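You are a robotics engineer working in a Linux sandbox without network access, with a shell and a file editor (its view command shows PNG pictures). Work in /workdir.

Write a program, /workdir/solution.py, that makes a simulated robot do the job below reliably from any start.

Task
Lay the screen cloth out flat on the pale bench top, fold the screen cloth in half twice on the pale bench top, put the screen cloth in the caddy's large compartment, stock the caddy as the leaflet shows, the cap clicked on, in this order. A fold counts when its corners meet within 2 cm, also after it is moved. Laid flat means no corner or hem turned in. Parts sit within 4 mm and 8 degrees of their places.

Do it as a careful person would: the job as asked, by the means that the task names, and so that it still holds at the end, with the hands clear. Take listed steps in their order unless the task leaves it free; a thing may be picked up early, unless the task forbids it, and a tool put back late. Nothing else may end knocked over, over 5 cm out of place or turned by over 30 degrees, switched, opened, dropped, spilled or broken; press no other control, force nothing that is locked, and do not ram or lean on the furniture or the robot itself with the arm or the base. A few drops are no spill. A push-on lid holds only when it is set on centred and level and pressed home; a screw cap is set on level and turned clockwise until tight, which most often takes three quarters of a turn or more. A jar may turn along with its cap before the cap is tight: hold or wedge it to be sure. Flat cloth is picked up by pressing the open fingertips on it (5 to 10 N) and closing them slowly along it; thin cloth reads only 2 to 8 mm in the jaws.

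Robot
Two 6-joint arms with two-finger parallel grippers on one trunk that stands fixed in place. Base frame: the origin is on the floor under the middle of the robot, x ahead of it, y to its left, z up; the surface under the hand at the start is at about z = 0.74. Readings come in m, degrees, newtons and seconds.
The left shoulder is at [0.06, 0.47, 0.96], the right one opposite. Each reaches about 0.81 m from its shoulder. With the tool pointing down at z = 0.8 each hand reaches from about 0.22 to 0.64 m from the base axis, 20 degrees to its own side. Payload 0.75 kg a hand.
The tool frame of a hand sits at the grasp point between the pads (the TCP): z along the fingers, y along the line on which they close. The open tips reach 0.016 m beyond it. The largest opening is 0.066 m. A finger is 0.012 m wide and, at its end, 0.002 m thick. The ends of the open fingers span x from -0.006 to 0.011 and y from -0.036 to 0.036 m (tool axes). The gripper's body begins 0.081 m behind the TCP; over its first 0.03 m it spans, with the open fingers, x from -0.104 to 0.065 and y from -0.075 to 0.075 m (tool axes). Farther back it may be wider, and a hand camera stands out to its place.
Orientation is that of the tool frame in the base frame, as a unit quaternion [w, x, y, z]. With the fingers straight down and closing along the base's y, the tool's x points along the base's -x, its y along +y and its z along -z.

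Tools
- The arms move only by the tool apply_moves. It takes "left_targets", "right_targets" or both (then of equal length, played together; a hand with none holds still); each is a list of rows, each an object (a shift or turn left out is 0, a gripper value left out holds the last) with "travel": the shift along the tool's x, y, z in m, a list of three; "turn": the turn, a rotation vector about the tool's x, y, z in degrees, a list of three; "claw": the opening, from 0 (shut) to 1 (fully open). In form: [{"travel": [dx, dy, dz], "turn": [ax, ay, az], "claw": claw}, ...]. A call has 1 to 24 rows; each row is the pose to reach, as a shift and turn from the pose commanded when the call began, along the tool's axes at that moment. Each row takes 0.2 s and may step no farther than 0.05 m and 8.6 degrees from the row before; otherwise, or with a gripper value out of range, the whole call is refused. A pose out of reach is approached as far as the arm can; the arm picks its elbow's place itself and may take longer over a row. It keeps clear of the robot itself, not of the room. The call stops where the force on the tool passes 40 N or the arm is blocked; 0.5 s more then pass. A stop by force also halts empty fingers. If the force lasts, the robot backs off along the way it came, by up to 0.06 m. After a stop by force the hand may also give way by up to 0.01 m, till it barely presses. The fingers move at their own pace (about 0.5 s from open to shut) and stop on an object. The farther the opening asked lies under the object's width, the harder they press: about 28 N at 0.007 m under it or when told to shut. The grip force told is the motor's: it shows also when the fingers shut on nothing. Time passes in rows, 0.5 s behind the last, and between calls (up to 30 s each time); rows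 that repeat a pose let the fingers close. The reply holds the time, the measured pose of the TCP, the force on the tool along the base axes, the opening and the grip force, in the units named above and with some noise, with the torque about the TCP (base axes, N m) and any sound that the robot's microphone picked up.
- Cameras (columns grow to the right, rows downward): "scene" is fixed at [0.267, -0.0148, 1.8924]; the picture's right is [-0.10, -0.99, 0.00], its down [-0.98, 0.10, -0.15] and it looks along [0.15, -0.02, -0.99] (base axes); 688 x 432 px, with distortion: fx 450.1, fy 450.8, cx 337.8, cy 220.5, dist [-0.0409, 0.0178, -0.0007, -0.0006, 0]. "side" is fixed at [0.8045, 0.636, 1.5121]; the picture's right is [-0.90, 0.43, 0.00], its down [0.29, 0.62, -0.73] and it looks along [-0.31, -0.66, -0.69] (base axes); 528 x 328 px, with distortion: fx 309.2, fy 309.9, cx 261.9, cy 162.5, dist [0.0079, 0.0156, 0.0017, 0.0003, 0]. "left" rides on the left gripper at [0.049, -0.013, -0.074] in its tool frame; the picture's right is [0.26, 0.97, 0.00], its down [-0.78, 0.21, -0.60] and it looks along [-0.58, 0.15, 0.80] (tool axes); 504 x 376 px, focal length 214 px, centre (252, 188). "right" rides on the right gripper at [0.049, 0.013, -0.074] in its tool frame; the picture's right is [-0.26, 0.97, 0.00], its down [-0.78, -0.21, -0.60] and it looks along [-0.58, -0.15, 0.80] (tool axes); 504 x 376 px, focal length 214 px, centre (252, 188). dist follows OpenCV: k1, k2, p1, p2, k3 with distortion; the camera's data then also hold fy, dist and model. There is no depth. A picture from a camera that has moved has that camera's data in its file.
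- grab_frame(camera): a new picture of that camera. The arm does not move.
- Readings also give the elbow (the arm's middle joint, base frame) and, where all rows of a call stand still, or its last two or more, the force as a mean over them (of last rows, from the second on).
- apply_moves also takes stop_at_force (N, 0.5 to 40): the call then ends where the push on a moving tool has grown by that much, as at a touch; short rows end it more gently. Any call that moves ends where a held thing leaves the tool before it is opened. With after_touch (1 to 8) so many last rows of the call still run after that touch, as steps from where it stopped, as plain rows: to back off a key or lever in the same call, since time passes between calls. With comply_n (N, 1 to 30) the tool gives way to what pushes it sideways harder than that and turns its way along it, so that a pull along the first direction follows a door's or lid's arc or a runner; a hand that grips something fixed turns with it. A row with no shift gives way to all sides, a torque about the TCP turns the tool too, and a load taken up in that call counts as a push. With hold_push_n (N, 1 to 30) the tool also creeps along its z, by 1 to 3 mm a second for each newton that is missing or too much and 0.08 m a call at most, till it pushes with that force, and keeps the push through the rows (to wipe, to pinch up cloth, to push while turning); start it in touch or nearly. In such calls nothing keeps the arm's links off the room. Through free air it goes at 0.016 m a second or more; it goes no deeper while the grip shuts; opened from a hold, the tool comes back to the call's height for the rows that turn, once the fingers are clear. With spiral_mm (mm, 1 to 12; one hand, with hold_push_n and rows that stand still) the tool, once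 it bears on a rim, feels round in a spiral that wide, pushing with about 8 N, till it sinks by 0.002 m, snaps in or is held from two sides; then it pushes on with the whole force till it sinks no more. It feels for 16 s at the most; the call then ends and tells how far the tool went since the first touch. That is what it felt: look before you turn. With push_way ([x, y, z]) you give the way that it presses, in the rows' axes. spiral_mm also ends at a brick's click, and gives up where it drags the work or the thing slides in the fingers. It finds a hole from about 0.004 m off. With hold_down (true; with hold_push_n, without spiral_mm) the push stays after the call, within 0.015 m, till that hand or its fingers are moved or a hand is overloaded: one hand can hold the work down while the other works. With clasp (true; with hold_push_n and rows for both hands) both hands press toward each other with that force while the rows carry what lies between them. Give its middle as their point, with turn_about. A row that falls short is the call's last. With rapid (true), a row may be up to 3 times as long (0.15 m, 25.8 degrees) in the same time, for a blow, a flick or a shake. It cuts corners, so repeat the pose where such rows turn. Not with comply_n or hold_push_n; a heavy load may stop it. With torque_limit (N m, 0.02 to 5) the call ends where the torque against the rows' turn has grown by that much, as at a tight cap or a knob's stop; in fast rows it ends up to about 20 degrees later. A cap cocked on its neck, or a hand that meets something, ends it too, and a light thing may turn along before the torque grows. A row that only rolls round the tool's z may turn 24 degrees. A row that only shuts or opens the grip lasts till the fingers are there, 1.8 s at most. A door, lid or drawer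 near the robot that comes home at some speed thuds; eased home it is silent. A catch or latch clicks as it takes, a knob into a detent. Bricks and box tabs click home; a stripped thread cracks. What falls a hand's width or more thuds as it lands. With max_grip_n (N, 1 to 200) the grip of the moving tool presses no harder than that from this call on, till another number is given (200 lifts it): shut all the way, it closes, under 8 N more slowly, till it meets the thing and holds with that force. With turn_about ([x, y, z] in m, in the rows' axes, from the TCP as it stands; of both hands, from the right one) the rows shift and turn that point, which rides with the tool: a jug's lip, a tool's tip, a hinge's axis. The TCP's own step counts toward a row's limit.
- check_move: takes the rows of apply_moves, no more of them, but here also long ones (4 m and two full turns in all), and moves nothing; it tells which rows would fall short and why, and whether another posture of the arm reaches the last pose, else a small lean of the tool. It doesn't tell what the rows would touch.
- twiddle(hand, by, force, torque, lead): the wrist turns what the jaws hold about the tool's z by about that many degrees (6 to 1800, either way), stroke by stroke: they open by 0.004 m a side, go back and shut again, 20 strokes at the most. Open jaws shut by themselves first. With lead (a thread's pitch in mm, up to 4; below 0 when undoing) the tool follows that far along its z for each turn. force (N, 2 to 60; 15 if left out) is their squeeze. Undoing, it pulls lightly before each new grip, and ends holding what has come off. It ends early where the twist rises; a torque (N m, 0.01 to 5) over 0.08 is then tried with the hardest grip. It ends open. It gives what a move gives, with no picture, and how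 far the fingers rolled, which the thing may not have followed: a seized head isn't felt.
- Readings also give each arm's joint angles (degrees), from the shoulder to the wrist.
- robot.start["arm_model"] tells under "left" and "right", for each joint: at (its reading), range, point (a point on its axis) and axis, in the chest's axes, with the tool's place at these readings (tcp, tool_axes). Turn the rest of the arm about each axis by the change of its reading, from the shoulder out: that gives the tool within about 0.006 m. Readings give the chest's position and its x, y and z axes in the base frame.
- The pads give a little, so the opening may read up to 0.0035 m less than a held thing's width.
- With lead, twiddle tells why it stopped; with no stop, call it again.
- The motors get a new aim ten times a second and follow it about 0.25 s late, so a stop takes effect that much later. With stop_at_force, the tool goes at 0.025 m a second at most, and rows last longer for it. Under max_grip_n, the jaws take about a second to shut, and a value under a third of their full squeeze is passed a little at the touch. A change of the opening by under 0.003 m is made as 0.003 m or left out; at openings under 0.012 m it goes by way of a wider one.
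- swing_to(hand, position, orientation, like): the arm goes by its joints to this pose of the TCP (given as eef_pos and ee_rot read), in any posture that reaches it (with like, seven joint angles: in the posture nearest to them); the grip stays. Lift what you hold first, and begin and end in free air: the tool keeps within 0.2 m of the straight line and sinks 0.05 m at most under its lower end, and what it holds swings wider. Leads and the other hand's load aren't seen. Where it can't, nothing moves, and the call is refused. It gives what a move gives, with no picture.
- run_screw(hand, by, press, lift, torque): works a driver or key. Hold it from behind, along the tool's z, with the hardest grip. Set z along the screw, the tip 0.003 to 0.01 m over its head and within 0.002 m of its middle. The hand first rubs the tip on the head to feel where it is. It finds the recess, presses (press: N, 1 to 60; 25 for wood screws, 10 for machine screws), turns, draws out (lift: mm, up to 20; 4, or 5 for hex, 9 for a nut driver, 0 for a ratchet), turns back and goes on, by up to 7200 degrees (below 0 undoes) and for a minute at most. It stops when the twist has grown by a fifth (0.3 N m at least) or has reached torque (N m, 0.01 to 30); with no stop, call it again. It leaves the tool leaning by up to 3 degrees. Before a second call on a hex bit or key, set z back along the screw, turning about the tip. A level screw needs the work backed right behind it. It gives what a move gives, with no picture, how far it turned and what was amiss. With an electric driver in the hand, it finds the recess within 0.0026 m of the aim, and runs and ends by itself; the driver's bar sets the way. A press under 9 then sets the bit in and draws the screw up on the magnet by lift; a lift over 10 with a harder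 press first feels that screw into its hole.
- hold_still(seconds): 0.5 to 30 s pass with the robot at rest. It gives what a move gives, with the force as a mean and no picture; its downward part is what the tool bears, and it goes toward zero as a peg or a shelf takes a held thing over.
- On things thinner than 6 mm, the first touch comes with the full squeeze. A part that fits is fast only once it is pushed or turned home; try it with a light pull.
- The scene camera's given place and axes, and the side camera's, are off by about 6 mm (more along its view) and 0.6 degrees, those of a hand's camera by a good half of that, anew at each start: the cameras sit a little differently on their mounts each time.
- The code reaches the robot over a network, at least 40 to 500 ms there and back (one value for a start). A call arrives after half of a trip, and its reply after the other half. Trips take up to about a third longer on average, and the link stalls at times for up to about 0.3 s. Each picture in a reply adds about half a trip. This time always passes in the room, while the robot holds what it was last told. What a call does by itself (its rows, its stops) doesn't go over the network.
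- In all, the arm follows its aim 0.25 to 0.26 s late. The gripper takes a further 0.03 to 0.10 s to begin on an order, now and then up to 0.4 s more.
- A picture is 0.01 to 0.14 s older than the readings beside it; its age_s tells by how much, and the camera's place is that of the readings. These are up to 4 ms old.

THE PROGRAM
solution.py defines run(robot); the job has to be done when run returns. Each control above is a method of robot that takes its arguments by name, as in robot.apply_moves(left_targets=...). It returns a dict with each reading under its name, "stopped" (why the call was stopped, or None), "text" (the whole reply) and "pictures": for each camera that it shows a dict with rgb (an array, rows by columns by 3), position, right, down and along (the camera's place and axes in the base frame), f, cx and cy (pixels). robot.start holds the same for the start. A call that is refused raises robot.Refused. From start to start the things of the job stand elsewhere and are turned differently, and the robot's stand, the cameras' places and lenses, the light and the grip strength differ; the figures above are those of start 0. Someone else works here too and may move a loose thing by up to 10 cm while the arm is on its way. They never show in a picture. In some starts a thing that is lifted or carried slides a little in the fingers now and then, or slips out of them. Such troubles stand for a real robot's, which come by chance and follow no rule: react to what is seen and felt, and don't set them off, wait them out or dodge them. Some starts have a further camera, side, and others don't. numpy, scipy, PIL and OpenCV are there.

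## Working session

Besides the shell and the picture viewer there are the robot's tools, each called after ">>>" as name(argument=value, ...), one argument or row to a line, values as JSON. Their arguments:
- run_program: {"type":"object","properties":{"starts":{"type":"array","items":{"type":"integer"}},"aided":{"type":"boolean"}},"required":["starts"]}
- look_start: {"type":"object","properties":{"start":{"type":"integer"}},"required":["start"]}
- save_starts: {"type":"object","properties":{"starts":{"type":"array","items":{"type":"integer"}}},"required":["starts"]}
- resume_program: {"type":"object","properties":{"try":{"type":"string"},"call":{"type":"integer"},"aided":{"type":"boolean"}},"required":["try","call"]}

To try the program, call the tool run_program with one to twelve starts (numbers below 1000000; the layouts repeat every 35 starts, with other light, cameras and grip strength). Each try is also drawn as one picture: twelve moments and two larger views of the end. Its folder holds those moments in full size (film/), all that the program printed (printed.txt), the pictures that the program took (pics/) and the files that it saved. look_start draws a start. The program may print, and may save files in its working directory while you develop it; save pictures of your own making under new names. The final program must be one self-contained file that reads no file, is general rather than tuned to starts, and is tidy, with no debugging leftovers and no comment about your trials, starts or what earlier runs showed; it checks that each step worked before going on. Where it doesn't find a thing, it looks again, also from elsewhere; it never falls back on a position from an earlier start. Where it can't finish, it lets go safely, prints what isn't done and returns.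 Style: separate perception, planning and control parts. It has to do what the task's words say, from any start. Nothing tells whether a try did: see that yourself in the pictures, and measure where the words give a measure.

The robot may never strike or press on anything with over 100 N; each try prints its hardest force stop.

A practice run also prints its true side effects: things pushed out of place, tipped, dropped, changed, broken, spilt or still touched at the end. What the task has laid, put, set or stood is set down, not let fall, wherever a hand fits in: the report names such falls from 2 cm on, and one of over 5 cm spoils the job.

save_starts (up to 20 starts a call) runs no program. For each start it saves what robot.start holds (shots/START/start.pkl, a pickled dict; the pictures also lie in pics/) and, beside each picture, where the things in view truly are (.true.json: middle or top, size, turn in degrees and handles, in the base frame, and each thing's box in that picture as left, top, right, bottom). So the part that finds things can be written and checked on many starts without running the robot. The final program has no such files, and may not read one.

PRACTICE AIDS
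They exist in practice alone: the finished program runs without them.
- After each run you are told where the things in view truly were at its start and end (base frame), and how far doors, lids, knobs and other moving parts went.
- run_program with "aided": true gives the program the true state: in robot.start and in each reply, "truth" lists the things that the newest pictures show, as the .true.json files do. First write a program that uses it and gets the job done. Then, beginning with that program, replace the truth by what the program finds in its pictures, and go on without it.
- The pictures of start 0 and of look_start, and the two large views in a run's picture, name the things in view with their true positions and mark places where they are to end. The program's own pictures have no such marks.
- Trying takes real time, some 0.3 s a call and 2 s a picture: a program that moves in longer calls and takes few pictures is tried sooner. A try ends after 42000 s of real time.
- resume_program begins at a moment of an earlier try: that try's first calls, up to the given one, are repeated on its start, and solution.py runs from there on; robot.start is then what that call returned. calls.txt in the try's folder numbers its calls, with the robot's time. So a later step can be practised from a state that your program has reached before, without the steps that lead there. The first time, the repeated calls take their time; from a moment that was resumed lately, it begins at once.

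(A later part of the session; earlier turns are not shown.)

```bash
cd /workdir; ls; wc -l src/*.py; cp -r src src_ctx21; cd dev; python3 sum6.py 104 v | head -150
```

```text
dev
pics
runs
shots
solution.py
src
src_ctx16
src_ctx17
src_ctx18
src_ctx20
start0
view
    28 src/00_head.py
   289 src/10_geometry.py
    76 src/20_percept_base.py
   200 src/21_calibration.py
   198 src/22_cloth_view.py
   339 src/23_things_view.py
   158 src/24_bench.py
    84 src/30_plan_base.py
   211 src/31_plan_hands.py
   209 src/32_plan_parts.py
   272 src/33_plan_cloth.py
   138 src/34_plan_folds.py
   273 src/50_control.py
   162 src/51_cloth_skills.py
   221 src/52_part_skills.py
    35 src/60_setup.py
   168 src/62_part_jobs.py
   213 src/63_cloth_jobs.py
    87 src/64_fold_jobs.py
    42 src/70_run.py
  3403 total
75 | #0:18 1:44 St37 Sa46 1:28 Sa32 X35 Sa41 Sa42 St70 #10:Da70 p86 p95/20 p96/27 k96/24 k96/26 k96/24 k97/8 k97/9 97/8 FLAT@913 #20:49 F1+15 XF2(rs have not caught the cloth) 44 Sa96/7 k97/6 Dt77 p94/8 p95/8 p96/6 p99/8F k97/9 #30:Flip80 Da72 p94/6 p96/5 p96/6 p99/6F k98/12 Dt79 p94/11 p96/11 #40:p95/8 p96/11 p96/10 p98/11 Flip78 Da74 p93/9 p96/9 p96/9 k96/9 #50:k96/9 96/9 FLAT@2125 50 F1-35 50 Da24 1:29 X29 X29
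108 | #0:28 1:47 Sa45 St80 Dt74 p88 p97/6F 97/6F FLAT@516 50 F1+4 26 F2+22 #10:26 26 E-19>19 26 26 r4(7) 26 E+19>21>21 26 C+14 AGAIN@743 26 X26 1:35 Sa22 #20:St44 St48 Sa45 St85 Da77 p79 p90 p92/13 p96/14 p96/13 #30:p98/12 k98/12 k98/16 k98/17 k97/15 Flip79 Dt76 p88 p98/10 p98/15 #40:k97/14 k97/14 k97/15 k97/13 Flip79 Da79 p88 p95/10 p98/12 p98/10 #50:k97/13 k96/13 k97/15 Flip85
109 | #0:26 1:30 Sa63 Dt71 p89 p96/5F p97/3F p99/3F k99/2F 99/3F FLAT@587 #10:50 F1+4 26 F2-38 26 X26 1:32 Sa21 St30 1:46 X46 X47 #20:X47 X48 St38 X38 Sa85 Dt68 p94/5 p94/6 p96/6 p98/7F #30:98/6F FLAT@1386 50 F1+4 27 F2-40 27 1:42 St58 Sa71 Dt46 Sa91/14 Dt75 #40:p93/11 p93/13 p95/12 p96/12 p95/13 p97/16 Flip78 Da73 p85 p92/9 #50:p97/8F 97/8F FLAT@2214 47 F1+8 25 F2+25 26 26 E-23>23 26 26 26 E-23>24>24 26 #60:26 26 E-24>24>24 26
112 | #0:24 1:35 Sa57 X59 Dt77 p88 p98/7F 98/7F FLAT@436 50 F1-14 50 #10:Dt27 X31 X31 St63 X63 Sa91/5 Dt75 p84 p95/5 p98/5F #20:p98/5F 98/4F FLAT@879 49 F1+5 25 F2+12 25 r6(8) 25 E+10>10 25 C+8 AGAIN@1038 25 X25 1:50 #30:X50 X50 X50 1:53 1:35 St32 X32 X32 X32 X32 #40:X32 X32 X30 St31 X31 X31 X31 X31 X31 X30 #50:X30 X30 X29 X30 X29 X30 X31 X30 X28 X29 #60:X29 X29 X29 X29 X28 X28 X29 X29
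122 | #0:31 X34 Sa83 Dt70 p84 p85 p85 p87 p90 p89 #10:Da74 p83 p85 p85 p90/13 p87 p91/16 sl90 Dt82 p95/10 #20:p97/11 p98/11 k97/12 k97/12 k97/12 Flip79 Da74 p84 p94/16 p98/16 #30:p99/15 k99/14 k100/15 k99/17 Flip78 Dt75 p84 p96/12 p98/14 k99/6F #40:k99/8F 99/8F FLAT@1620 50 F1+11 26 F2+12 26 r8(11) 26 E+10>10 26 C+15 ALL STOCKED@2209 26
124 | #0:27 St88 Da73 p91/4 p94/18 p95/15 p95/15 p101/5F 101/5F FLAT@448 51 F1+6 #10:27 F2+21 27 27 E-21>21 27 26 26 E-21>19>19 26 XE(rs have not caught the cloth) 26 1:26 1:41 #20:X42 St66 Sa89 p90 p89 p90/14 p91/12 p90 p91/18 Dt78 #30:p94/10 p96/10 p97/9 p100/10 k100/10 k100/10 k99/11 Flip78 Da74 p76 #40:p94/3 p98/7F k98/6F k98/8F k98/8F k98/8 98/9 FLAT@1604 50 F1+10 26 F2+26 26 #50:26 E-23>23 26 26 r16(15) k26 r11(11) 26 E+23>22>22 26 C+17 ALL STOCKED@2198 26
125 | #0:24 1:30 Sa42 St91/8 Da76 p95/7 p97/7F p99/8F k99/7F Dt78 #10:p95/7 p96/4F p99/4F k98/7F 98/7F FLAT@790 49 F1+10 25 F2+13 26 r11(12) 26 E+12>12 26 C+12 AGAIN@957 #20:26 X26 1:47 X46 St58 Sa84 Dt73 p93/11 p94/10 p96/10 #30:p96/7F p97/7F k97/12 Flip79 Da74 p89 p91/6 p92/6 p93/6 p93/7 #40:p94/7 Dt76 p91/9 p93/8 p95/8 p98/6F 98/7F FLAT@1932 46 F1+6 26 F2-53 26 #50:X26 1:38 Sa44 St42 Sa41 St80 Da73 p92/12 p92/16 p94/14 #60:p98/11 k98/11 k98/11 k98/11
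127 | #0:XX20 1:34 1:32 Sa45 St86 Da76 p87 p85 p97/13 p98/9 #10:p100/6F 101/6F FLAT@576 50 F1+5 27 F2-39 27 1:33 1:25 X25 X26 X26 #20:1:35 Sa78 Dt74 p87 p90 p96/9 p97/8F k96/8F 96/8F FLAT@1138 49 F1+8 #30:26 F2+10 26 r12(12) 26 E+12>12 25 C+12 ALL STOCKED@1690 25
130 | #0:21 1:34 Sa44 St84 Da76 p95/6 p100/5F k99/5F k97/5F k96/6F #10:Dt79 p88 p96/7F p97/6F p100/5F k100/15 k99/19 k99/21 Flip80 Da74 #20:p88 p94/17 p95/20 p96/19 p99/19 k98/5F 98/5F FLAT@1114 50 F1+13 26 F2+21 26 r9(7) #30:26 E+20>20 25 C+12 ALL STOCKED@1680 25
131 | #0:21 1:46 Sa44 St71 X78 Dt71 p87 p92/6 p97/7F k96/6F #10:96/6F FLAT@564 49 F1+8 XF2(rs have not caught the cloth) 45 Da40 St44 Sa31 St47 Sa45 X46 St76 #20:Da71 p84 p92/9 p97/9 p99/8F 99/7F FLAT@1156 50 F1+11 32 F2-168 32 1:29 #30:St66 Sa89 Dt74 p88 p96/8 p97/6 p97/6F p97/5F p99/6F k98/6 #40:k98/4 Dt77 p87 p94/8 p99/8F 99/8F FLAT@1855 50 F1+11 XF2(rs have not caught the cloth) 44 Sa94/12 p95/12 #50:k95/12 k95/11 Flip80 Dt74 p84 p94/22 p97/17 p99/15 k99/6F 99/6F FLAT@2404 #60:50 F1+4 30 F2-170 30
132 | #0:28 1:36 St81 Da64 p80 p83 p81 p83 X83 Da60 #10:p58 p60 Dt71 p90 p92/9 p93/6 p98/5 p98/5F k97/5 k97/4 #20:Da78 p93/5 p98/6 p98/5F p99/7F 99/7F FLAT@1192 50 F1+12 29 F2-118 29 1:43 #30:Sa46 St44 Sa47 St81 Da66 p86 p87 p92/6 p91/8 p93/7 #40:p92/4 Dt71 p91/10 p91/9 p93/9 p94/13 p93/12 p96/7F 96/7F FLAT@2030 52 F1-35 #50:52 Dt50 Da61 p63 p82 p98/4F p99/4F 99/4F FLAT@2339 50 F1+10 25 F2+16 #60:25 r15(15) k26 r10(11) 26 E+15>11 26 C+13
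138 | #0:26 1:28 Sa29 Sa38 St89 Dt68 p88 p90/9 p92/9 p94/6 #10:p96/8 p97/6F k98/7F k97/7F 97/7F FLAT@673 50 F1+10 26 F2+18 26 r15(17) k26 r7(11) 26 E+18>16 #20:26 C+14 AGAIN@861 26 1:34 Sa62 St86 Da77 p96/6 p97/6F p97/8F p99/7F #30:sl99/8F k98/6F 98/6F FLAT@1236 50 F1-14 50 Dt48 Da38 X37 Sa55 X58 #40:X59 1:46 X45 X45 X45 X46 Sa49 St76 Da69 p82 #50:p94/8 p97/6 p98/7 k96/6 Dt75 p92/5 p94/5 p96/5 p97/5 p98/3 #60:Flip79 Da76 p92/7 p94/10 p95/7 p98/6F p100/5F 100/6F FLAT@2441 50 F1+5 25 F2+18 #70:26 r11(12) 26 E+13>13 25 C+15
```

```bash
cd /workdir; cat src/63_cloth_jobs.py src/64_fold_jobs.py src/70_run.py
```

```text
# ======================================================================================
# The job: the cloth
# ======================================================================================

FLAT_RISE, FOLDED_RISE = 0.009, 0.0135        # how far a corner may stand above the bench


def hang_up(rig, bench, grips):
    """Lift the cloth by two pinches and pull it taut. Give the bar's key, the hands' twists and the ways to lay it down:
    it has to trail on the side of the hands on which it lay, or else the hem between them would be turned in."""
    paths, key = raising_bar(rig.errors, bench, grips)
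    start, twists = bar_between(grips)
    beyond = (bench.cloth.middle - start[:2]) @ direction(start[3] + 90)
    pinch(rig, grips)
    follow(rig, paths)
    key = stretch(rig, key, twists)
    clog('hang')  #D
    return key, twists, TOWARDS if key[4] < 0.33 and beyond > 0 else AWAY


def needed(plan):
    if plan is None:
        raise Mishap("the hands have no way to do that with the cloth")
    return plan


def stretch_and_lay(rig, bench, grips):
    """Hang the cloth up by two tips and lay it down; give the places where it was let go."""
    key, twists, ways = hang_up(rig, bench, grips)
    hang = 0.26 if abs(key[4] - HEM_GAP) < 0.03 else 0.21 if key[4] > 0.33 else 0.29
    follow(rig, needed(plan_bar_lay(rig.errors, bench, key, twists, Trail(paying_out(hang), sheet_shape(key[4], hang), ways)))[0])
    log('DID shallow', 'towards' if ways is TOWARDS else 'away', 'gap %.0f' % (1000 * key[4]))  #D
    return release(rig, SIDES)


def lay_smoothly(rig, bench, grips, last_held, turn_over):
    """Hang the cloth up by two pinches well inside a hem, and lay it down so that the flap beyond them falls outwards;
    or lay it down the other way, on its face."""
    hidden = np.clip(CLOTH_SIDE * (1 - bench.cloth.share), 0, 0.05)
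    held_before = (cdist([grip.place for grip in grips.values()], last_held) < 0.09).any(1).all()
    flap, hang = DEEP_INSET - DEEP_OPENING / 2 + (0.6 if held_before else 0.15) * hidden, CLOTH_SIDE - DEEP_INSET - DEEP_OPENING / 2
    key, twists, ways = hang_up(rig, bench, grips)
    if turn_over:
        trail = Trail(paying_out(hang), sheet_shape(key[4], hang), AWAY if ways is TOWARDS else TOWARDS)
    else:
        steps = np.subtract(paying_out(hang, flap + 0.017) + [(0, flap + 0.008)], [0.7 * flap, 0])
        trail = Trail([*steps, (0, 0.008)], sheet_shape(key[4], hang + 0.01, flap + 0.05), ways)
    follow(rig, needed(plan_bar_lay(rig.errors, bench, key, twists, trail))[0])
    log('DID', 'Flip' if turn_over else 'deep', 'towards' if ways is TOWARDS else 'away', 'gap %.0f flap %.0f' % (1000 * key[4], 1000 * flap))  #D
    return release(rig, SIDES)


def hang_and_lay(rig, grips, paths):
    pinch(rig, grips)
    follow(rig, paths)
    log('DID strip')  #D
    return release(rig, list(grips))


def pull_out_pleats(rig, bench):
    """Pull the cloth taut along its slack lines. A line that does not give ends in a hem that is turned in."""
    in_vain = []
    for _ in range(6):
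        before = bench.cloth
        if before.share < 0.55 or not (pull := plan_pull(rig.errors, bench, in_vain)):
            return
        draw_along(rig, *pull[1:])
        log('DID pull', mm(pull[0]))  #D
        look_at_cloth(rig, bench)
        along = unit(pull[0][1] - pull[0][0])
        if bench.cloth.spread(along) < before.spread(along) + 0.0006:
            in_vain.append(pull[0])


def peek(rig, bench, corner):
    """How far a corner stands up, and whether with its tip."""
    if not (plan := plan_peek(rig.errors, bench, corner)):
        log('NO PEEK')  #D
        return 0.0, False
    side, yaw, above, below = plan
    rig.fetch(side, above, FULL_OPENING)
    rig.move(side, below)
    seen = corner_rise((bench.scene, view := rig.look(side)), corner, yaw)
    rise_hook(rig, bench, view, corner, yaw, seen)  #D
    rig.move(side, above)
    return seen


def stroke_corner(rig, bench, corner):
    if plan := plan_stroke(rig.errors, bench, corner):
        stroke(rig, *plan)
        log('DID k', mm(corner))  #D
        look_at_cloth(rig, bench)
    return bool(plan)


def stroke_corners(rig, bench):
    """Stroke the corners that stand up or may lie turned over. One that curls under would only be made worse."""
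    for way in bench.cloth.full_corners() - bench.cloth.middle:
        for strokes in range(3):
            corner, lack = bench.cloth.corner_towards(way)
            if bench.cloth.share < 0.93 or lack > 0.03:
                break
            rise, pointed = peek(rig, bench, corner)
            if not (pointed and rise > FLAT_RISE + 0.0015 * strokes or lack > 0.0175 and not strokes) or not stroke_corner(rig, bench, corner):
                break


def smooth(rig, bench):
    """Mend what can be mended without lifting the cloth."""
    pull_out_pleats(rig, bench)
    slide_clear(rig, bench)
    stroke_corners(rig, bench)


def slide_clear(rig, bench):
    """Draw a cloth that is all but flat off the bench's edge and off the things beside it."""
    for _ in range(2):
        if bench.cloth.share > 0.9 and not lies_clear(bench) and (slide := plan_slide(rig.errors, bench)):
            draw_along(rig, *slide[1:])
            log('DID slide')  #D
            look_at_cloth(rig, bench)


def lies_clear(bench):
    return room_at(bench, bench.cloth.points).min() > 0.001


def look_at_cloth(rig, bench):
    """See how the cloth lies. If it is not on the bench it may cling to a hand: open each over the bench and look again."""
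    clear_room(rig, bench)
    for side in SIDES:
        if bench.cloth is None:
            rig.fetch(side, over_work_area(rig.arms[side].errors, bench, SAFE_Z + 0.15), rig.arms[side].opening)
            rig.move(side, over_work_area(rig.arms[side].errors, bench, BENCH_Z + 0.07))
            rig.grip({side: FULL_OPENING})
            clear_room(rig, bench)
    if bench.cloth is None:
        raise Trouble("the cloth cannot be found")
    csnap(bench.scene, bench, 'f%d' % next(SNAPS))  #D


@dataclass
class Progress:
    """How the spreading has gone of late."""
    last_held: np.ndarray       # places on the cloth that are not to be taken next
    mishaps: int = 0
    stalls: int = 0             # lays in a row after which the cloth was still doubled
    near_misses: int = 0        # lays in a row after which it was all but flat
    leeway: float = 0.0         # for its corners; it grows when they alone keep falling short

    def note_lay(self, held, cloth):
        self.last_held, self.mishaps = held, 0
        self.stalls = self.stalls + 1 if cloth.share < 0.55 else 0
        self.near_misses = self.near_misses % 2 + (cloth.share > 0.92 and not lies_flat(cloth, self.leeway))
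        if lies_flat(cloth, TUCK) and not lies_flat(cloth, self.leeway):
            self.near_misses, self.leeway = 2, min(self.leeway + CURL / 4, CURL)


def closed_corners(bench):
    """The corners of a folded cloth's outline that are not corners of the cloth itself."""
    if bench.fold_faces is None:
        return np.zeros((0, 2))
    corners, quartered = bench.cloth.points[bench.cloth.corners()], bench.cloth.share < 0.33
    openness = corners @ direction(heading(bench.fold_faces) + (135 if quartered else 180))
    return corners[np.argsort(openness)[:3 if quartered else 2]]


def spread_once(rig, bench, progress):
    """Lift the cloth and lay it down again, in the best way that it offers; give the places where it was let go.
    If it is all but flat and stays so, a corner is tucked under: then it is turned over, so that the corner can be stroked out."""
    held, turn_over = progress.last_held, progress.near_misses == 2
    if grips := plan_deep_hold(rig.errors, bench, held, progress.mishaps):
        held = lay_smoothly(rig, bench, grips, held, turn_over)
        look_at_cloth(rig, bench)
        if not turn_over:
            smooth(rig, bench)
        return held
    if grips := plan_two_hands(rig.errors, bench, held, 0.007 * (max(progress.stalls - 2, 0) % 4)):
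        held = stretch_and_lay(rig, bench, grips)
    elif plan := plan_one_hand(rig.errors, bench, held, progress.mishaps):
        held = hang_and_lay(rig, *plan)
    elif bench.berth < 0.15:
        bench.berth += 0.06
    else:
        raise Trouble("no hand can get at the cloth")
    look_at_cloth(rig, bench)
    if lies_flat(bench.cloth, TUCK) or bench.cloth.share > 0.88 and bench.cloth.depth(bench.cloth.frame()).min() > -0.011:
        smooth(rig, bench)
    return held


def lay_flat(rig, bench, attempts=45):
    """Work on the cloth till it lies flat where the hands can fold it."""
    progress = Progress(closed_corners(bench))
    if bench.cloth.share > 0.8:
        smooth(rig, bench)
    for _ in range(attempts):
        try:
            if lies_flat(bench.cloth, progress.leeway) and lies_clear(bench) and plan_first_fold(rig.errors, bench):
                return
            progress.note_lay(spread_once(rig, bench, progress), bench.cloth)
        except Mishap as mishap:
            log('MISHAP', mishap)  #D
            progress.mishaps += 1
            if progress.mishaps > 2:
                progress.last_held = np.array([arm.pose.tip[:2] for arm in rig.arms.values()])
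            put_down_anyhow(rig, bench)
            look_at_cloth(rig, bench)
    if not lies_flat(bench.cloth, CURL):
        raise Trouble("the cloth could not be laid out flat")


# ======================================================================================
# The job: folding the cloth and putting it in the caddy
# ======================================================================================

def fold_once(rig, bench):
    grips, paths, way = needed(plan_first_fold(rig.errors, bench))
    pinch(rig, grips)
    follow(rig, paths)
    slip_out(rig, SIDES)
    bench.fold_faces = direction(way)


def fold_again(rig, bench):
    first, grips, paths, way = needed(plan_second_fold(rig.errors, bench))
    pinch(rig, {"left": first}, RIDGE_LIFT)
    rig.move("left", grips["left"].above(RIDGE_LIFT), speed=0.06)
    take_ridge(rig, "right", grips["right"])
    film(rig, "both", ["side"])  #D
    follow(rig, paths)
    slip_out(rig, SIDES)
    bench.fold_faces = direction(way)


def draw_by_spine(rig, bench, stations):
    closing, path = needed(plan_spine_draw(rig.errors["right"], bench, stations, rig.arms["right"].misses))
    scoop(rig, "right", closing)
    follow(rig, {"right": path})
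    slip_out(rig, ["right"])
    rig.move("right", rig.arms["right"].goal.shifted(UP * (SAFE_Z - rig.arms["right"].goal.tip[2])))
    bench.fold_faces = direction(bench.caddy.yaw - 90)


def even_out(rig, bench):
    draw_by_spine(rig, bench, UP_TO_CADDY)
    look_at_cloth(rig, bench)
    mid_hook(bench)  #D
    for strokes in range(3):
        corner = bench.cloth.corner_towards(direction(bench.caddy.yaw + 45))[0]
        if not lies_folded(bench.cloth, 2) or peek(rig, bench, corner)[0] < FOLDED_RISE + 0.001 * strokes:
            return
        if strokes == 2 or not stroke_corner(rig, bench, corner):
            raise Mishap("the top corner stands off the others")


def put_in_caddy(rig, bench):
    draw_by_spine(rig, bench, INTO_CADDY)


def lies_in_caddy(bench, leeway=0.0):
    return lies_folded(bench.cloth, 2, leeway) and bench.compartment().beside(bench.cloth.points).max() < 0.004


CLOTH_STEPS = [     # what is to be done, how, and what shows that it is done
    ("lay the cloth out flat", lay_flat, lambda bench: lies_flat(bench.cloth, CURL)),
    ("fold it in half", fold_once, lambda bench: lies_folded(bench.cloth, 1)),
    ("fold it in half again", fold_again, lambda bench: lies_folded(bench.cloth, 2, leeway=0.008)),
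    ("make its corners meet", even_out, lambda bench: lies_folded(bench.cloth, 2) and lies_clear(bench)),
    ("put it in the caddy", put_in_caddy, lies_in_caddy)]


def put_cloth_away(rig, bench, done):
    """Go through the steps on the cloth, noting them in a list. A step that fails is tried again
    if the cloth still lies as before; otherwise the work on the cloth begins anew."""
    look_at_cloth(rig, bench)
    failures = in_a_row = 0
    while len(done) < len(CLOTH_STEPS):
        name, step, shows = CLOTH_STEPS[len(done)]
        try:
            step(rig, bench)
            look_at_cloth(rig, bench)
            log('STEP', name, shows(bench), mm(bench.cloth.box()))  #D
            if not shows(bench):
                raise Mishap("the cloth does not lie as it should")
            done.append(name)
            in_a_row = 0
            stage_hook(rig, bench, len(done))  #D
        except Mishap as mishap:
            log('MISHAP', name, mishap)  #D
            put_down_anyhow(rig, bench)
            look_at_cloth(rig, bench)
            failures, in_a_row = failures + 1, in_a_row + 1
            if failures > 16:
                raise Trouble(mishap)
            if done and (in_a_row > 2 or not CLOTH_STEPS[len(done) - 1][2](bench)):
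                done.clear()


# ======================================================================================
# The job: from start to end
# ======================================================================================

def still_to_do(bench, done):
    """What is not done, in words."""
    return ([name for name, _, _ in CLOTH_STEPS if name not in done]
            + [f"put the {part.name} in its place" for part in STOCKING_ORDER if not bench or part not in bench.seated])


def wind_down(rig, bench):
    """Set down whatever is still held and take the hands away."""
    try:
        if bench:
            put_down_anyhow(rig, bench)
        rig.stow(*SIDES)
    except Trouble as trouble:
        print(f"The hands could not be taken away: {trouble}.")


def run(robot):
    rig, bench, done = Rig(robot), None, []
    rig = begin(robot)  #D
    try:
        bench = find_bench(rig, get_ready(rig))
        checkpoint(rig, 'ready')  #D
        for part in PARTS:
            search(rig, bench, part)
        put_cloth_away(rig, bench, done)
        stock_caddy(rig, bench)
        look_at_cloth(rig, bench)
        if not lies_in_caddy(bench, leeway=0.003):
            done.pop()
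    except Trouble as trouble:
        log('TROUBLE', traceback.format_exc())  #D
        print(f"Stopped: {trouble}.")
        wind_down(rig, bench)
    left = still_to_do(bench, done)
    log('END', left, 'real %.0f' % (time.time() - T0))  #D
    print(f"Not done: {'; '.join(left)}." if left else "The job is done.")
```

```bash
cd /workdir; cat src/51_cloth_skills.py src/34_plan_folds.py
```

```text
# ======================================================================================
# Control: pinching, stretching and laying the cloth
# ======================================================================================

CLOTH_HELD = 0.0009               # shut fingers read less than this when they are empty
FOUR_LAYERS = 0.0024              # and more than this with the twice folded cloth between them
LET_GO = 0.032                    # at a smaller opening the cloth clings to the fingers


def follow(rig, paths, **options):
    """Follow paths with hands that hold the cloth."""
    stopped = rig.play(paths, **options)["stopped"]
    if stopped or any(rig.arms[side].width < CLOTH_HELD for side in paths):
        raise Mishap(f"the cloth is not in the fingers, or the hand was stopped: {stopped}")


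def close_slowly(rig, grips):
    """Shut the fingers over rows that all but stand still, so that they move at the rows' pace."""
    rows = max(8, round(max(grip.opening for grip in grips.values()) / 0.0055))
    rig.play({side: [rig.arms[side].goal.shifted(UP * 0.0002 * (row % 2)) for row in range(rows + 3)] for side in grips},
             {side: np.linspace(grip.opening, 0, rows + 1)[1:] for side, grip in grips.items()})


def check_hold(rig, sides, least=CLOTH_HELD):
    log('hold', [rig.arms[side].width for side in sides])  #D
    if any(rig.arms[side].width < least for side in sides):
        raise Mishap("the fingers have not caught the cloth")


def bear_down(rig, sides, depth):
    """Press on the bench by aiming about so far below where it holds the fingertips up; less far where the arm is stiffer."""
    give = {side: np.clip((length((rig.arms[side].goal.tip - SHOULDER[side])[:2]) / 0.58) ** 2, 0.55, 1.15) for side in sides}
    for _ in range(3):
        lacks = {side: depth * give[side] - rig.arms[side].held_up for side in sides}
        if max(lacks.values()) < 0.002:
            return
        if rig.play({side: [rig.arms[side].goal.shifted(-UP * lack * share) for share in (0.4, 0.8, 1, 1)] for side, lack in lacks.items()})["stopped"]:
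            break
        log('bear', {s: (mm(a.pose.tip - a.goal.tip), mm(a.pose.tip[2] - BENCH_Z), a.force.round().tolist()) for s, a in rig.arms.items() if s in sides})  #D
    raise Mishap("the fingers do not bear on the bench as they should")


def lift_off(rig, sides, height=0.035, opening=None):
    rig.glide({side: rig.arms[side].goal.shifted(UP * (height + rig.arms[side].held_up)) for side in sides}, 0.1,
              opening and {side: opening for side in sides})


def come_down(rig, grips, heights=(0.012, 0.007, 0.003, 0.001)):
    """Bring the hands over the places of some pinches, and down till they all but touch."""
    rig.stow(*(side for side in SIDES if side not in grips))
    rig.travel({side: grip.hovering(rig.arms[side].errors) for side, grip in grips.items()}, openings={side: grip.opening for side, grip in grips.items()})
    stopped = rig.glide({side: grip.above(0.018) for side, grip in grips.items()}, 0.2, max_grip_n=200)["stopped"]
    if stopped or any(length(rig.arms[side].pose.tip - rig.arms[side].goal.tip) > 0.012 for side in grips):
        raise Mishap("a hand met something on its way to the cloth")
    rig.play({side: [grip.above(height) for height in heights] for side, grip in grips.items()})


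def pinch(rig, grips, lift=0.035):
    """Press the open fingertips on the cloth, close them slowly, and lift a little.
    A hand that has missed the cloth before may have touched it with one finger only: it is rolled a little, each way in turn."""
    come_down(rig, {side: replace(grip, roll=(0, 2.5, -2.5)[rig.arms[side].misses % 3]) for side, grip in grips.items()})
    bear_down(rig, grips, 0.009 + 0.004 * any(rig.arms[side].misses for side in grips))
    close_slowly(rig, grips)
    log('pinched', {side: (mm(grip.place), round(grip.yaw), grip.tilt, rig.arms[side].width, mm(rig.arms[side].pose.tip - grip.above(0).tip), round(float(rig.arms[side].force[2])), rig.arms[side].misses) for side, grip in grips.items()})  #D
    arms = [rig.arms[side] for side in grips]
    for arm in arms:
        arm.misses = arm.misses + 1 if arm.width < CLOTH_HELD else 0
    if any(arm.misses for arm in arms):
        lift_off(rig, grips, lift, LET_GO)
        raise Mishap("the fingers have not caught the cloth")
    lift_off(rig, grips, lift)
    check_hold(rig, grips)


def take_ridge(rig, side, grip):
    """Close the fingers on the ridge that the other hand has drawn."""
    rig.travel({side: beside_ridge(rig.errors[side], grip)}, openings={side: grip.opening})
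    rig.move(side, grip.above(0.06))
    film(rig, "ridge", [side, "side"])  #D
    rig.move(side, grip.above(0.01), speed=0.08)
    close_slowly(rig, {side: grip})
    check_hold(rig, SIDES)


def scoop(rig, side, poses):
    """Take the folded cloth by its spine with a slanted hand, going through these poses as the fingers close."""
    rig.fetch(side, poses[0].shifted(UP * 0.14), SCOOP_WIDTHS[0])
    rig.move(side, poses[0].shifted(UP * 0.017))
    rig.play({side: [poses[0].shifted(UP * height) for height in (0.009, 0.004, 0.001, 0)] + poses + poses[-1:] * 2},
             {side: np.r_[[SCOOP_WIDTHS[0]] * 4, SCOOP_WIDTHS]})
    arm = rig.arms[side]
    arm.misses = arm.misses + 1 if arm.width < FOUR_LAYERS else 0
    film(rig, "scoop", [side, "side"])  #D
    check_hold(rig, [side], FOUR_LAYERS)


def stretch(rig, key, twists):
    """Draw the hands apart till the cloth between them is taut; give the bar's key then."""
    gap = lambda: length(rig.arms["left"].pose.tip - rig.arms["right"].pose.tip)
    while key[4] < 0.42:
        wider = key + [0, 0, 0, 0, 0.014]
        paths = bar_paths(rig.errors, [key, wider], twists)
        if paths is None:
            break
        follow(rig, paths)
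        key = wider
        if key[4] - gap() > 0.006:
            break
    log('taut', mm(gap()), mm(key[4]), [rig.arms[side].width for side in SIDES])  #D
    return np.r_[key[:4], gap() - 0.002]


def draw_along(rig, presses, shifts):
    """Press on the cloth at two places and shift them: apart, to take out the pleats between, or both the same way."""
    come_down(rig, presses)
    bear_down(rig, presses, 0.007)
    goals = {side: rig.arms[side].goal for side in shifts}
    rig.play({side: straight(goal, goal.shifted(np.r_[shifts[side], 0]), count=12) for side, goal in goals.items()})
    log('swept', {s: (a.width, mm(a.goal.tip[:2]), mm(a.pose.tip - a.goal.tip), a.force.round().tolist()) for s, a in rig.arms.items()})  #D
    lift_off(rig, shifts)


def stroke(rig, side, start, poses, openings):
    come_down(rig, {side: start})
    bear_down(rig, [side], 0.007)
    sunk = rig.arms[side].goal.tip - start.above(0).tip
    rig.play({side: [pose.shifted(sunk) for pose in poses]}, {side: openings})
    film(rig, 'stroke', [side])  #D
    lift_off(rig, [side])


def release(rig, sides):
    """Let go of the cloth and lift the hands clear of it; give the places where they were."""
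    places = np.array([rig.arms[side].pose.tip[:2] for side in sides])
    if any(rig.arms[side].opening < LET_GO for side in sides):
        rig.grip({side: LET_GO for side in sides}, rows=2)
    rig.glide({side: rig.arms[side].goal.shifted(UP * 0.05) for side in sides}, speed=0.12)
    return places


def slip_out(rig, sides):
    """Let go with slanted hands: draw the lower fingers out from under the cloth before lifting them."""
    rig.grip({side: LET_GO for side in sides}, rows=2)
    rig.glide({side: slipped_out(rig.arms[side].goal) for side in sides}, speed=0.12)


def put_down_anyhow(rig, bench):
    """After a mishap, lower whatever of the cloth is still held on to the bench and let go."""
    for side in SIDES:
        if not rig.arms[side].in_step:
            rig.resume(side)
    held = [side for side in SIDES if rig.arms[side].opening < 0.01 and rig.arms[side].width > CLOTH_HELD]
    if len(held) == 1 and rig.arms[held[0]].pose.tip[2] > SAFE_Z:
        arm = rig.arms[held[0]]
        rig.stow(*(side for side in SIDES if side not in held))
        rig.travel({arm.side: over_work_area(arm.errors, bench, arm.pose.tip[2])})
        rig.move(arm.side, over_work_area(arm.errors, bench, BENCH_Z + 0.05))
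    elif held:
        rig.glide({side: rig.arms[side].goal.shifted(UP * min(BENCH_Z + 0.05 - rig.arms[side].goal.tip[2], 0)) for side in held})
    rig.grip({side: 0.05 for side in SIDES}, rows=2)


# ======================================================================================
# Planning: folding the cloth and taking it to the caddy
#
# For each fold both hands lift the cloth by the ends of the line on which it is to
# fold, so that the halves hang side by side, and lay it down trailing.
# ======================================================================================

FOLD_HANG, SPINE_HANG = 0.129, 0.126          # how far the cloth hangs below the fingertips in the first and the second fold
RIDGE_LIFT = 0.015                            # how high the doubled cloth is drawn, so that it rises in a ridge,
RIDGE_DRAWS = (0.035, 0.026)                  # and how far
RIDGE_SPAN = 0.115                            # between the hands on that ridge
DOUBLED_SHAPE = [(0.045, 0.12), (0.02, 0.147), (-0.135, 0.147), (-0.135, -0.147), (0.02, -0.147), (0.045, -0.12)]      # with room to draw it
SCOOP_WIDTHS = np.linspace(0.05, 0, 11)
# Stations of the hand that draws the folded cloth: how far to the left of the compartment's middle, how high, how far rolled
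UP_TO_CADDY = [(0.23, 0.045, 45), (0.2, 0.013, 45)]
INTO_CADDY = [(0.11, 0.06, 45), (-0.03, 0.055, 45), (-0.058, 0.02, 32)]


def ways_about(best, ways):
    return {way: ((way - best) / 18) ** 2 for way in ways}


def drawing_out(hang):
    """Ways back from the end, and heights, along which a doubled cloth is drawn over the bench, taut, before it is lowered."""
    return [(hang + 0.095, hang + 0.012), (hang + 0.03, hang - 0.018), (0.088, hang - 0.034), (0.042, 0.058), (0.0, 0.012)]


def slipped_out(pose):
    return pose.shifted(-0.05 * pose.axes[:, 2])


def tipping_over(path, way, angle):
    """The path with the hand tipping over towards the heading way as it sinks, so that the fold in its fingers lies down."""
    shares = [np.clip((BENCH_Z + 0.1 - pose.tip[2]) / 0.08, 0, 1) for pose in path]
    turn = np.radians(angle) * np.r_[direction(way + 90), 0]
    return [Pose.with_tip(pose.tip, turn_matrix(share * turn) @ pose.axes) for pose, share in zip(path, shares)]


def tipped_far(errors, paths, way, solids):
    """The paths with each hand tipping over as far as it can."""
    for side in SIDES[::-1]:
        for angle in range(45, 0, -5):
            option = {**paths, side: tipping_over(paths[side], way, angle)}
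            whole = {hand: [*path, path[-1], slipped_out(path[-1])] for hand, path in option.items()}
            if all(reach_left(errors[side], pose) > 1 for pose in whole[side]) and paths_clear(whole, solids):
                paths = option
                log('tipped', side, angle)  #D
                break
    return paths


def plan_hang_and_lay(errors, bench, grips, lifted, trail, tilts=(0, 0)):
    """Paths that raise the cloth by two pinches, lifted so high already, and lay it down on a trail; and their heading."""
    key, twists = bar_between(grips, lifted)
    top = np.r_[key[:2], BENCH_Z + trail.steps[0][1] + 0.033, key[3:]]
    rising = bar_paths(errors, [key, top], twists, tilts)
    if paths_clear(rising, bench.solids()) and (lay := plan_bar_lay(errors, bench, top, twists, trail, tilts)):
        laying = tipped_far(errors, *lay, bench.solids())
        return {side: rising[side] + laying[side] for side in SIDES}, lay[1]
    return None


def second_fold_strain(bench, ends, way):
    """What it costs the hands to get at the line of the second fold, if the first is laid down at these places."""
    left, right = (lean_to_reach(side, at_height(ends - back * direction(way), BENCH_Z)) for side, back in zip(SIDES, (0, 0.085)))
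    room = np.min([solid.beside(ends + 0.09 * direction(way)) for solid in TRUNK + bench.standing()], axis=0)
    return sum(np.maximum(excess, 0) ** 2 for excess in ((left - 8) / 6, (right + 5) / 5, (0.11 - room) / 0.01))


def plan_first_fold(errors, bench):
    """Pinches at the two ends of a middle line of the flat cloth, paths that lay it down doubled, and their heading.
    It is laid aslant, so that both hands can get at the line of the second fold."""
    frame, options = bench.cloth.frame(), []
    middles = (frame + np.roll(frame, 1, 0)) / 2
    for ends in middles[[[0, 2], [2, 0], [1, 3], [3, 1]]]:
        along = unit(ends[1] - ends[0])
        spots = [Spot(end + 0.014 * way, heading(along), 0, 0.04) for end, way in zip(ends, (along, -along))]
        options += itertools.islice(pinch_pairs(errors, spots, bench.solids()), 4)
    trail = Trail(drawing_out(FOLD_HANG), DOUBLED_SHAPE, ways_about(145, range(130, 171, 8)), partial(second_fold_strain, bench))
    for grips in sorted(options, key=lambda grips: sum(grip.cost for grip in grips.values())):
        if lay := plan_hang_and_lay(errors, bench, grips, 0.035, trail):
            return grips, *lay
    return None


def beside_ridge(errors, grip):
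    """From where the right hand comes to the ridge, past the left one."""
    return replace(grip, place=grip.place + 0.12 * direction(grip.yaw - 90)).hovering(errors)


def spine_grips(errors, bench, fold, inward):
    """The ways to take the line of the second fold, best first: the left hand's pinch by the first fold,
    and both hands' grips on the ridge that it has drawn. The hands lean apart to make room."""
    yaw, solids = heading(inward), bench.solids()
    for draw, roll, tilt in itertools.product(RIDGE_DRAWS, (0, -10), (30, 35, 25, 40, 45)):
        first = Pinch(fold + 0.015 * inward + 0.0012 * direction(yaw + 90), yaw, tilt, 0.046)
        drawn = first.place - draw * inward
        grips = {"left": replace(first, place=drawn), "right": Pinch(drawn + RIDGE_SPAN * inward, yaw, tilt - 37, 0.04, roll=roll)}
        if (first.possible(errors["left"], solids) and all(grip.possible(errors[side], solids) for side, grip in grips.items())
                and transit({"left": grips["left"].above(RIDGE_LIFT), "right": stowed("right")},
                            {"right": beside_ridge(errors["right"], grips["right"])}, 0.25)):
            yield first, grips


def plan_second_fold(errors, bench):
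    """The left hand's pinch, both hands' grips on the ridge, paths that lay the cloth down with its spine
    towards the caddy, and their heading."""
    near = bench.corner[0] + 0.18, max(bench.caddy.middle[1] + 0.29, -0.08)
    trail = Trail(drawing_out(SPINE_HANG), sheet_shape(0.125, 0.135), ways_about(-100, range(-131, -90, 8)),
                  lambda ends, _: (length(ends - near) / 0.08) ** 2)
    for first, grips in spine_grips(errors, bench, *bench.cloth.side_facing(bench.fold_faces)):
        if lay := plan_hang_and_lay(errors, bench, grips, RIDGE_LIFT, trail, [grip.tilt for grip in grips.values()]):
            log('F2 plan', mm(first.place), round(first.yaw), [g.tilt for g in grips.values()], [mm(p[-1].tip[:2]) for p in lay[0].values()], lay[1])  #D
            return first, grips, *lay
    return None


def slanted(place, height, way, roll):
    """The key for a hand that draws the cloth towards the heading way, rolled so that its fingers point back along it."""
    return [*place, BENCH_Z + height, way + 90, 0, -roll]


def plan_spine_draw(errors, bench, stations, tries):
    """The poses in which the closing fingers take the middle of the spine, the lower one sliding under it, and a path
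    that draws the cloth through the stations. It never hangs free, and the drag evens out its layers."""
    middle, inward = bench.cloth.side_facing(bench.fold_faces)
    spine, way, box = middle - bench.cloth.depth(middle)[0] * inward, heading(-inward), bench.compartment()
    for roll in (45, 40, 35, 30, 25):
        closing = [slanted(spine + (0.024 + 0.005 * min(tries, 2) - out) * inward, max(0.003 + up, 0.007), way, roll)
                   for out, up in np.outer(SCOOP_WIDTHS / 2, direction(roll))]
        keys = [slanted(box.place((0, across)), height, box.yaw - 90, min(roll, most)) for across, height, most in stations]
        paths = [hand_path(errors, rows) for rows in (closing, filled_in([closing[-1], slanted(spine, 0.05, way, roll), *keys]))]
        if all(paths_clear({errors.side: path}, bench.solids(), 0.002) for path in paths):
            log('carry plan', mm(spine), round(way), roll)  #D
            return paths
    return None
```

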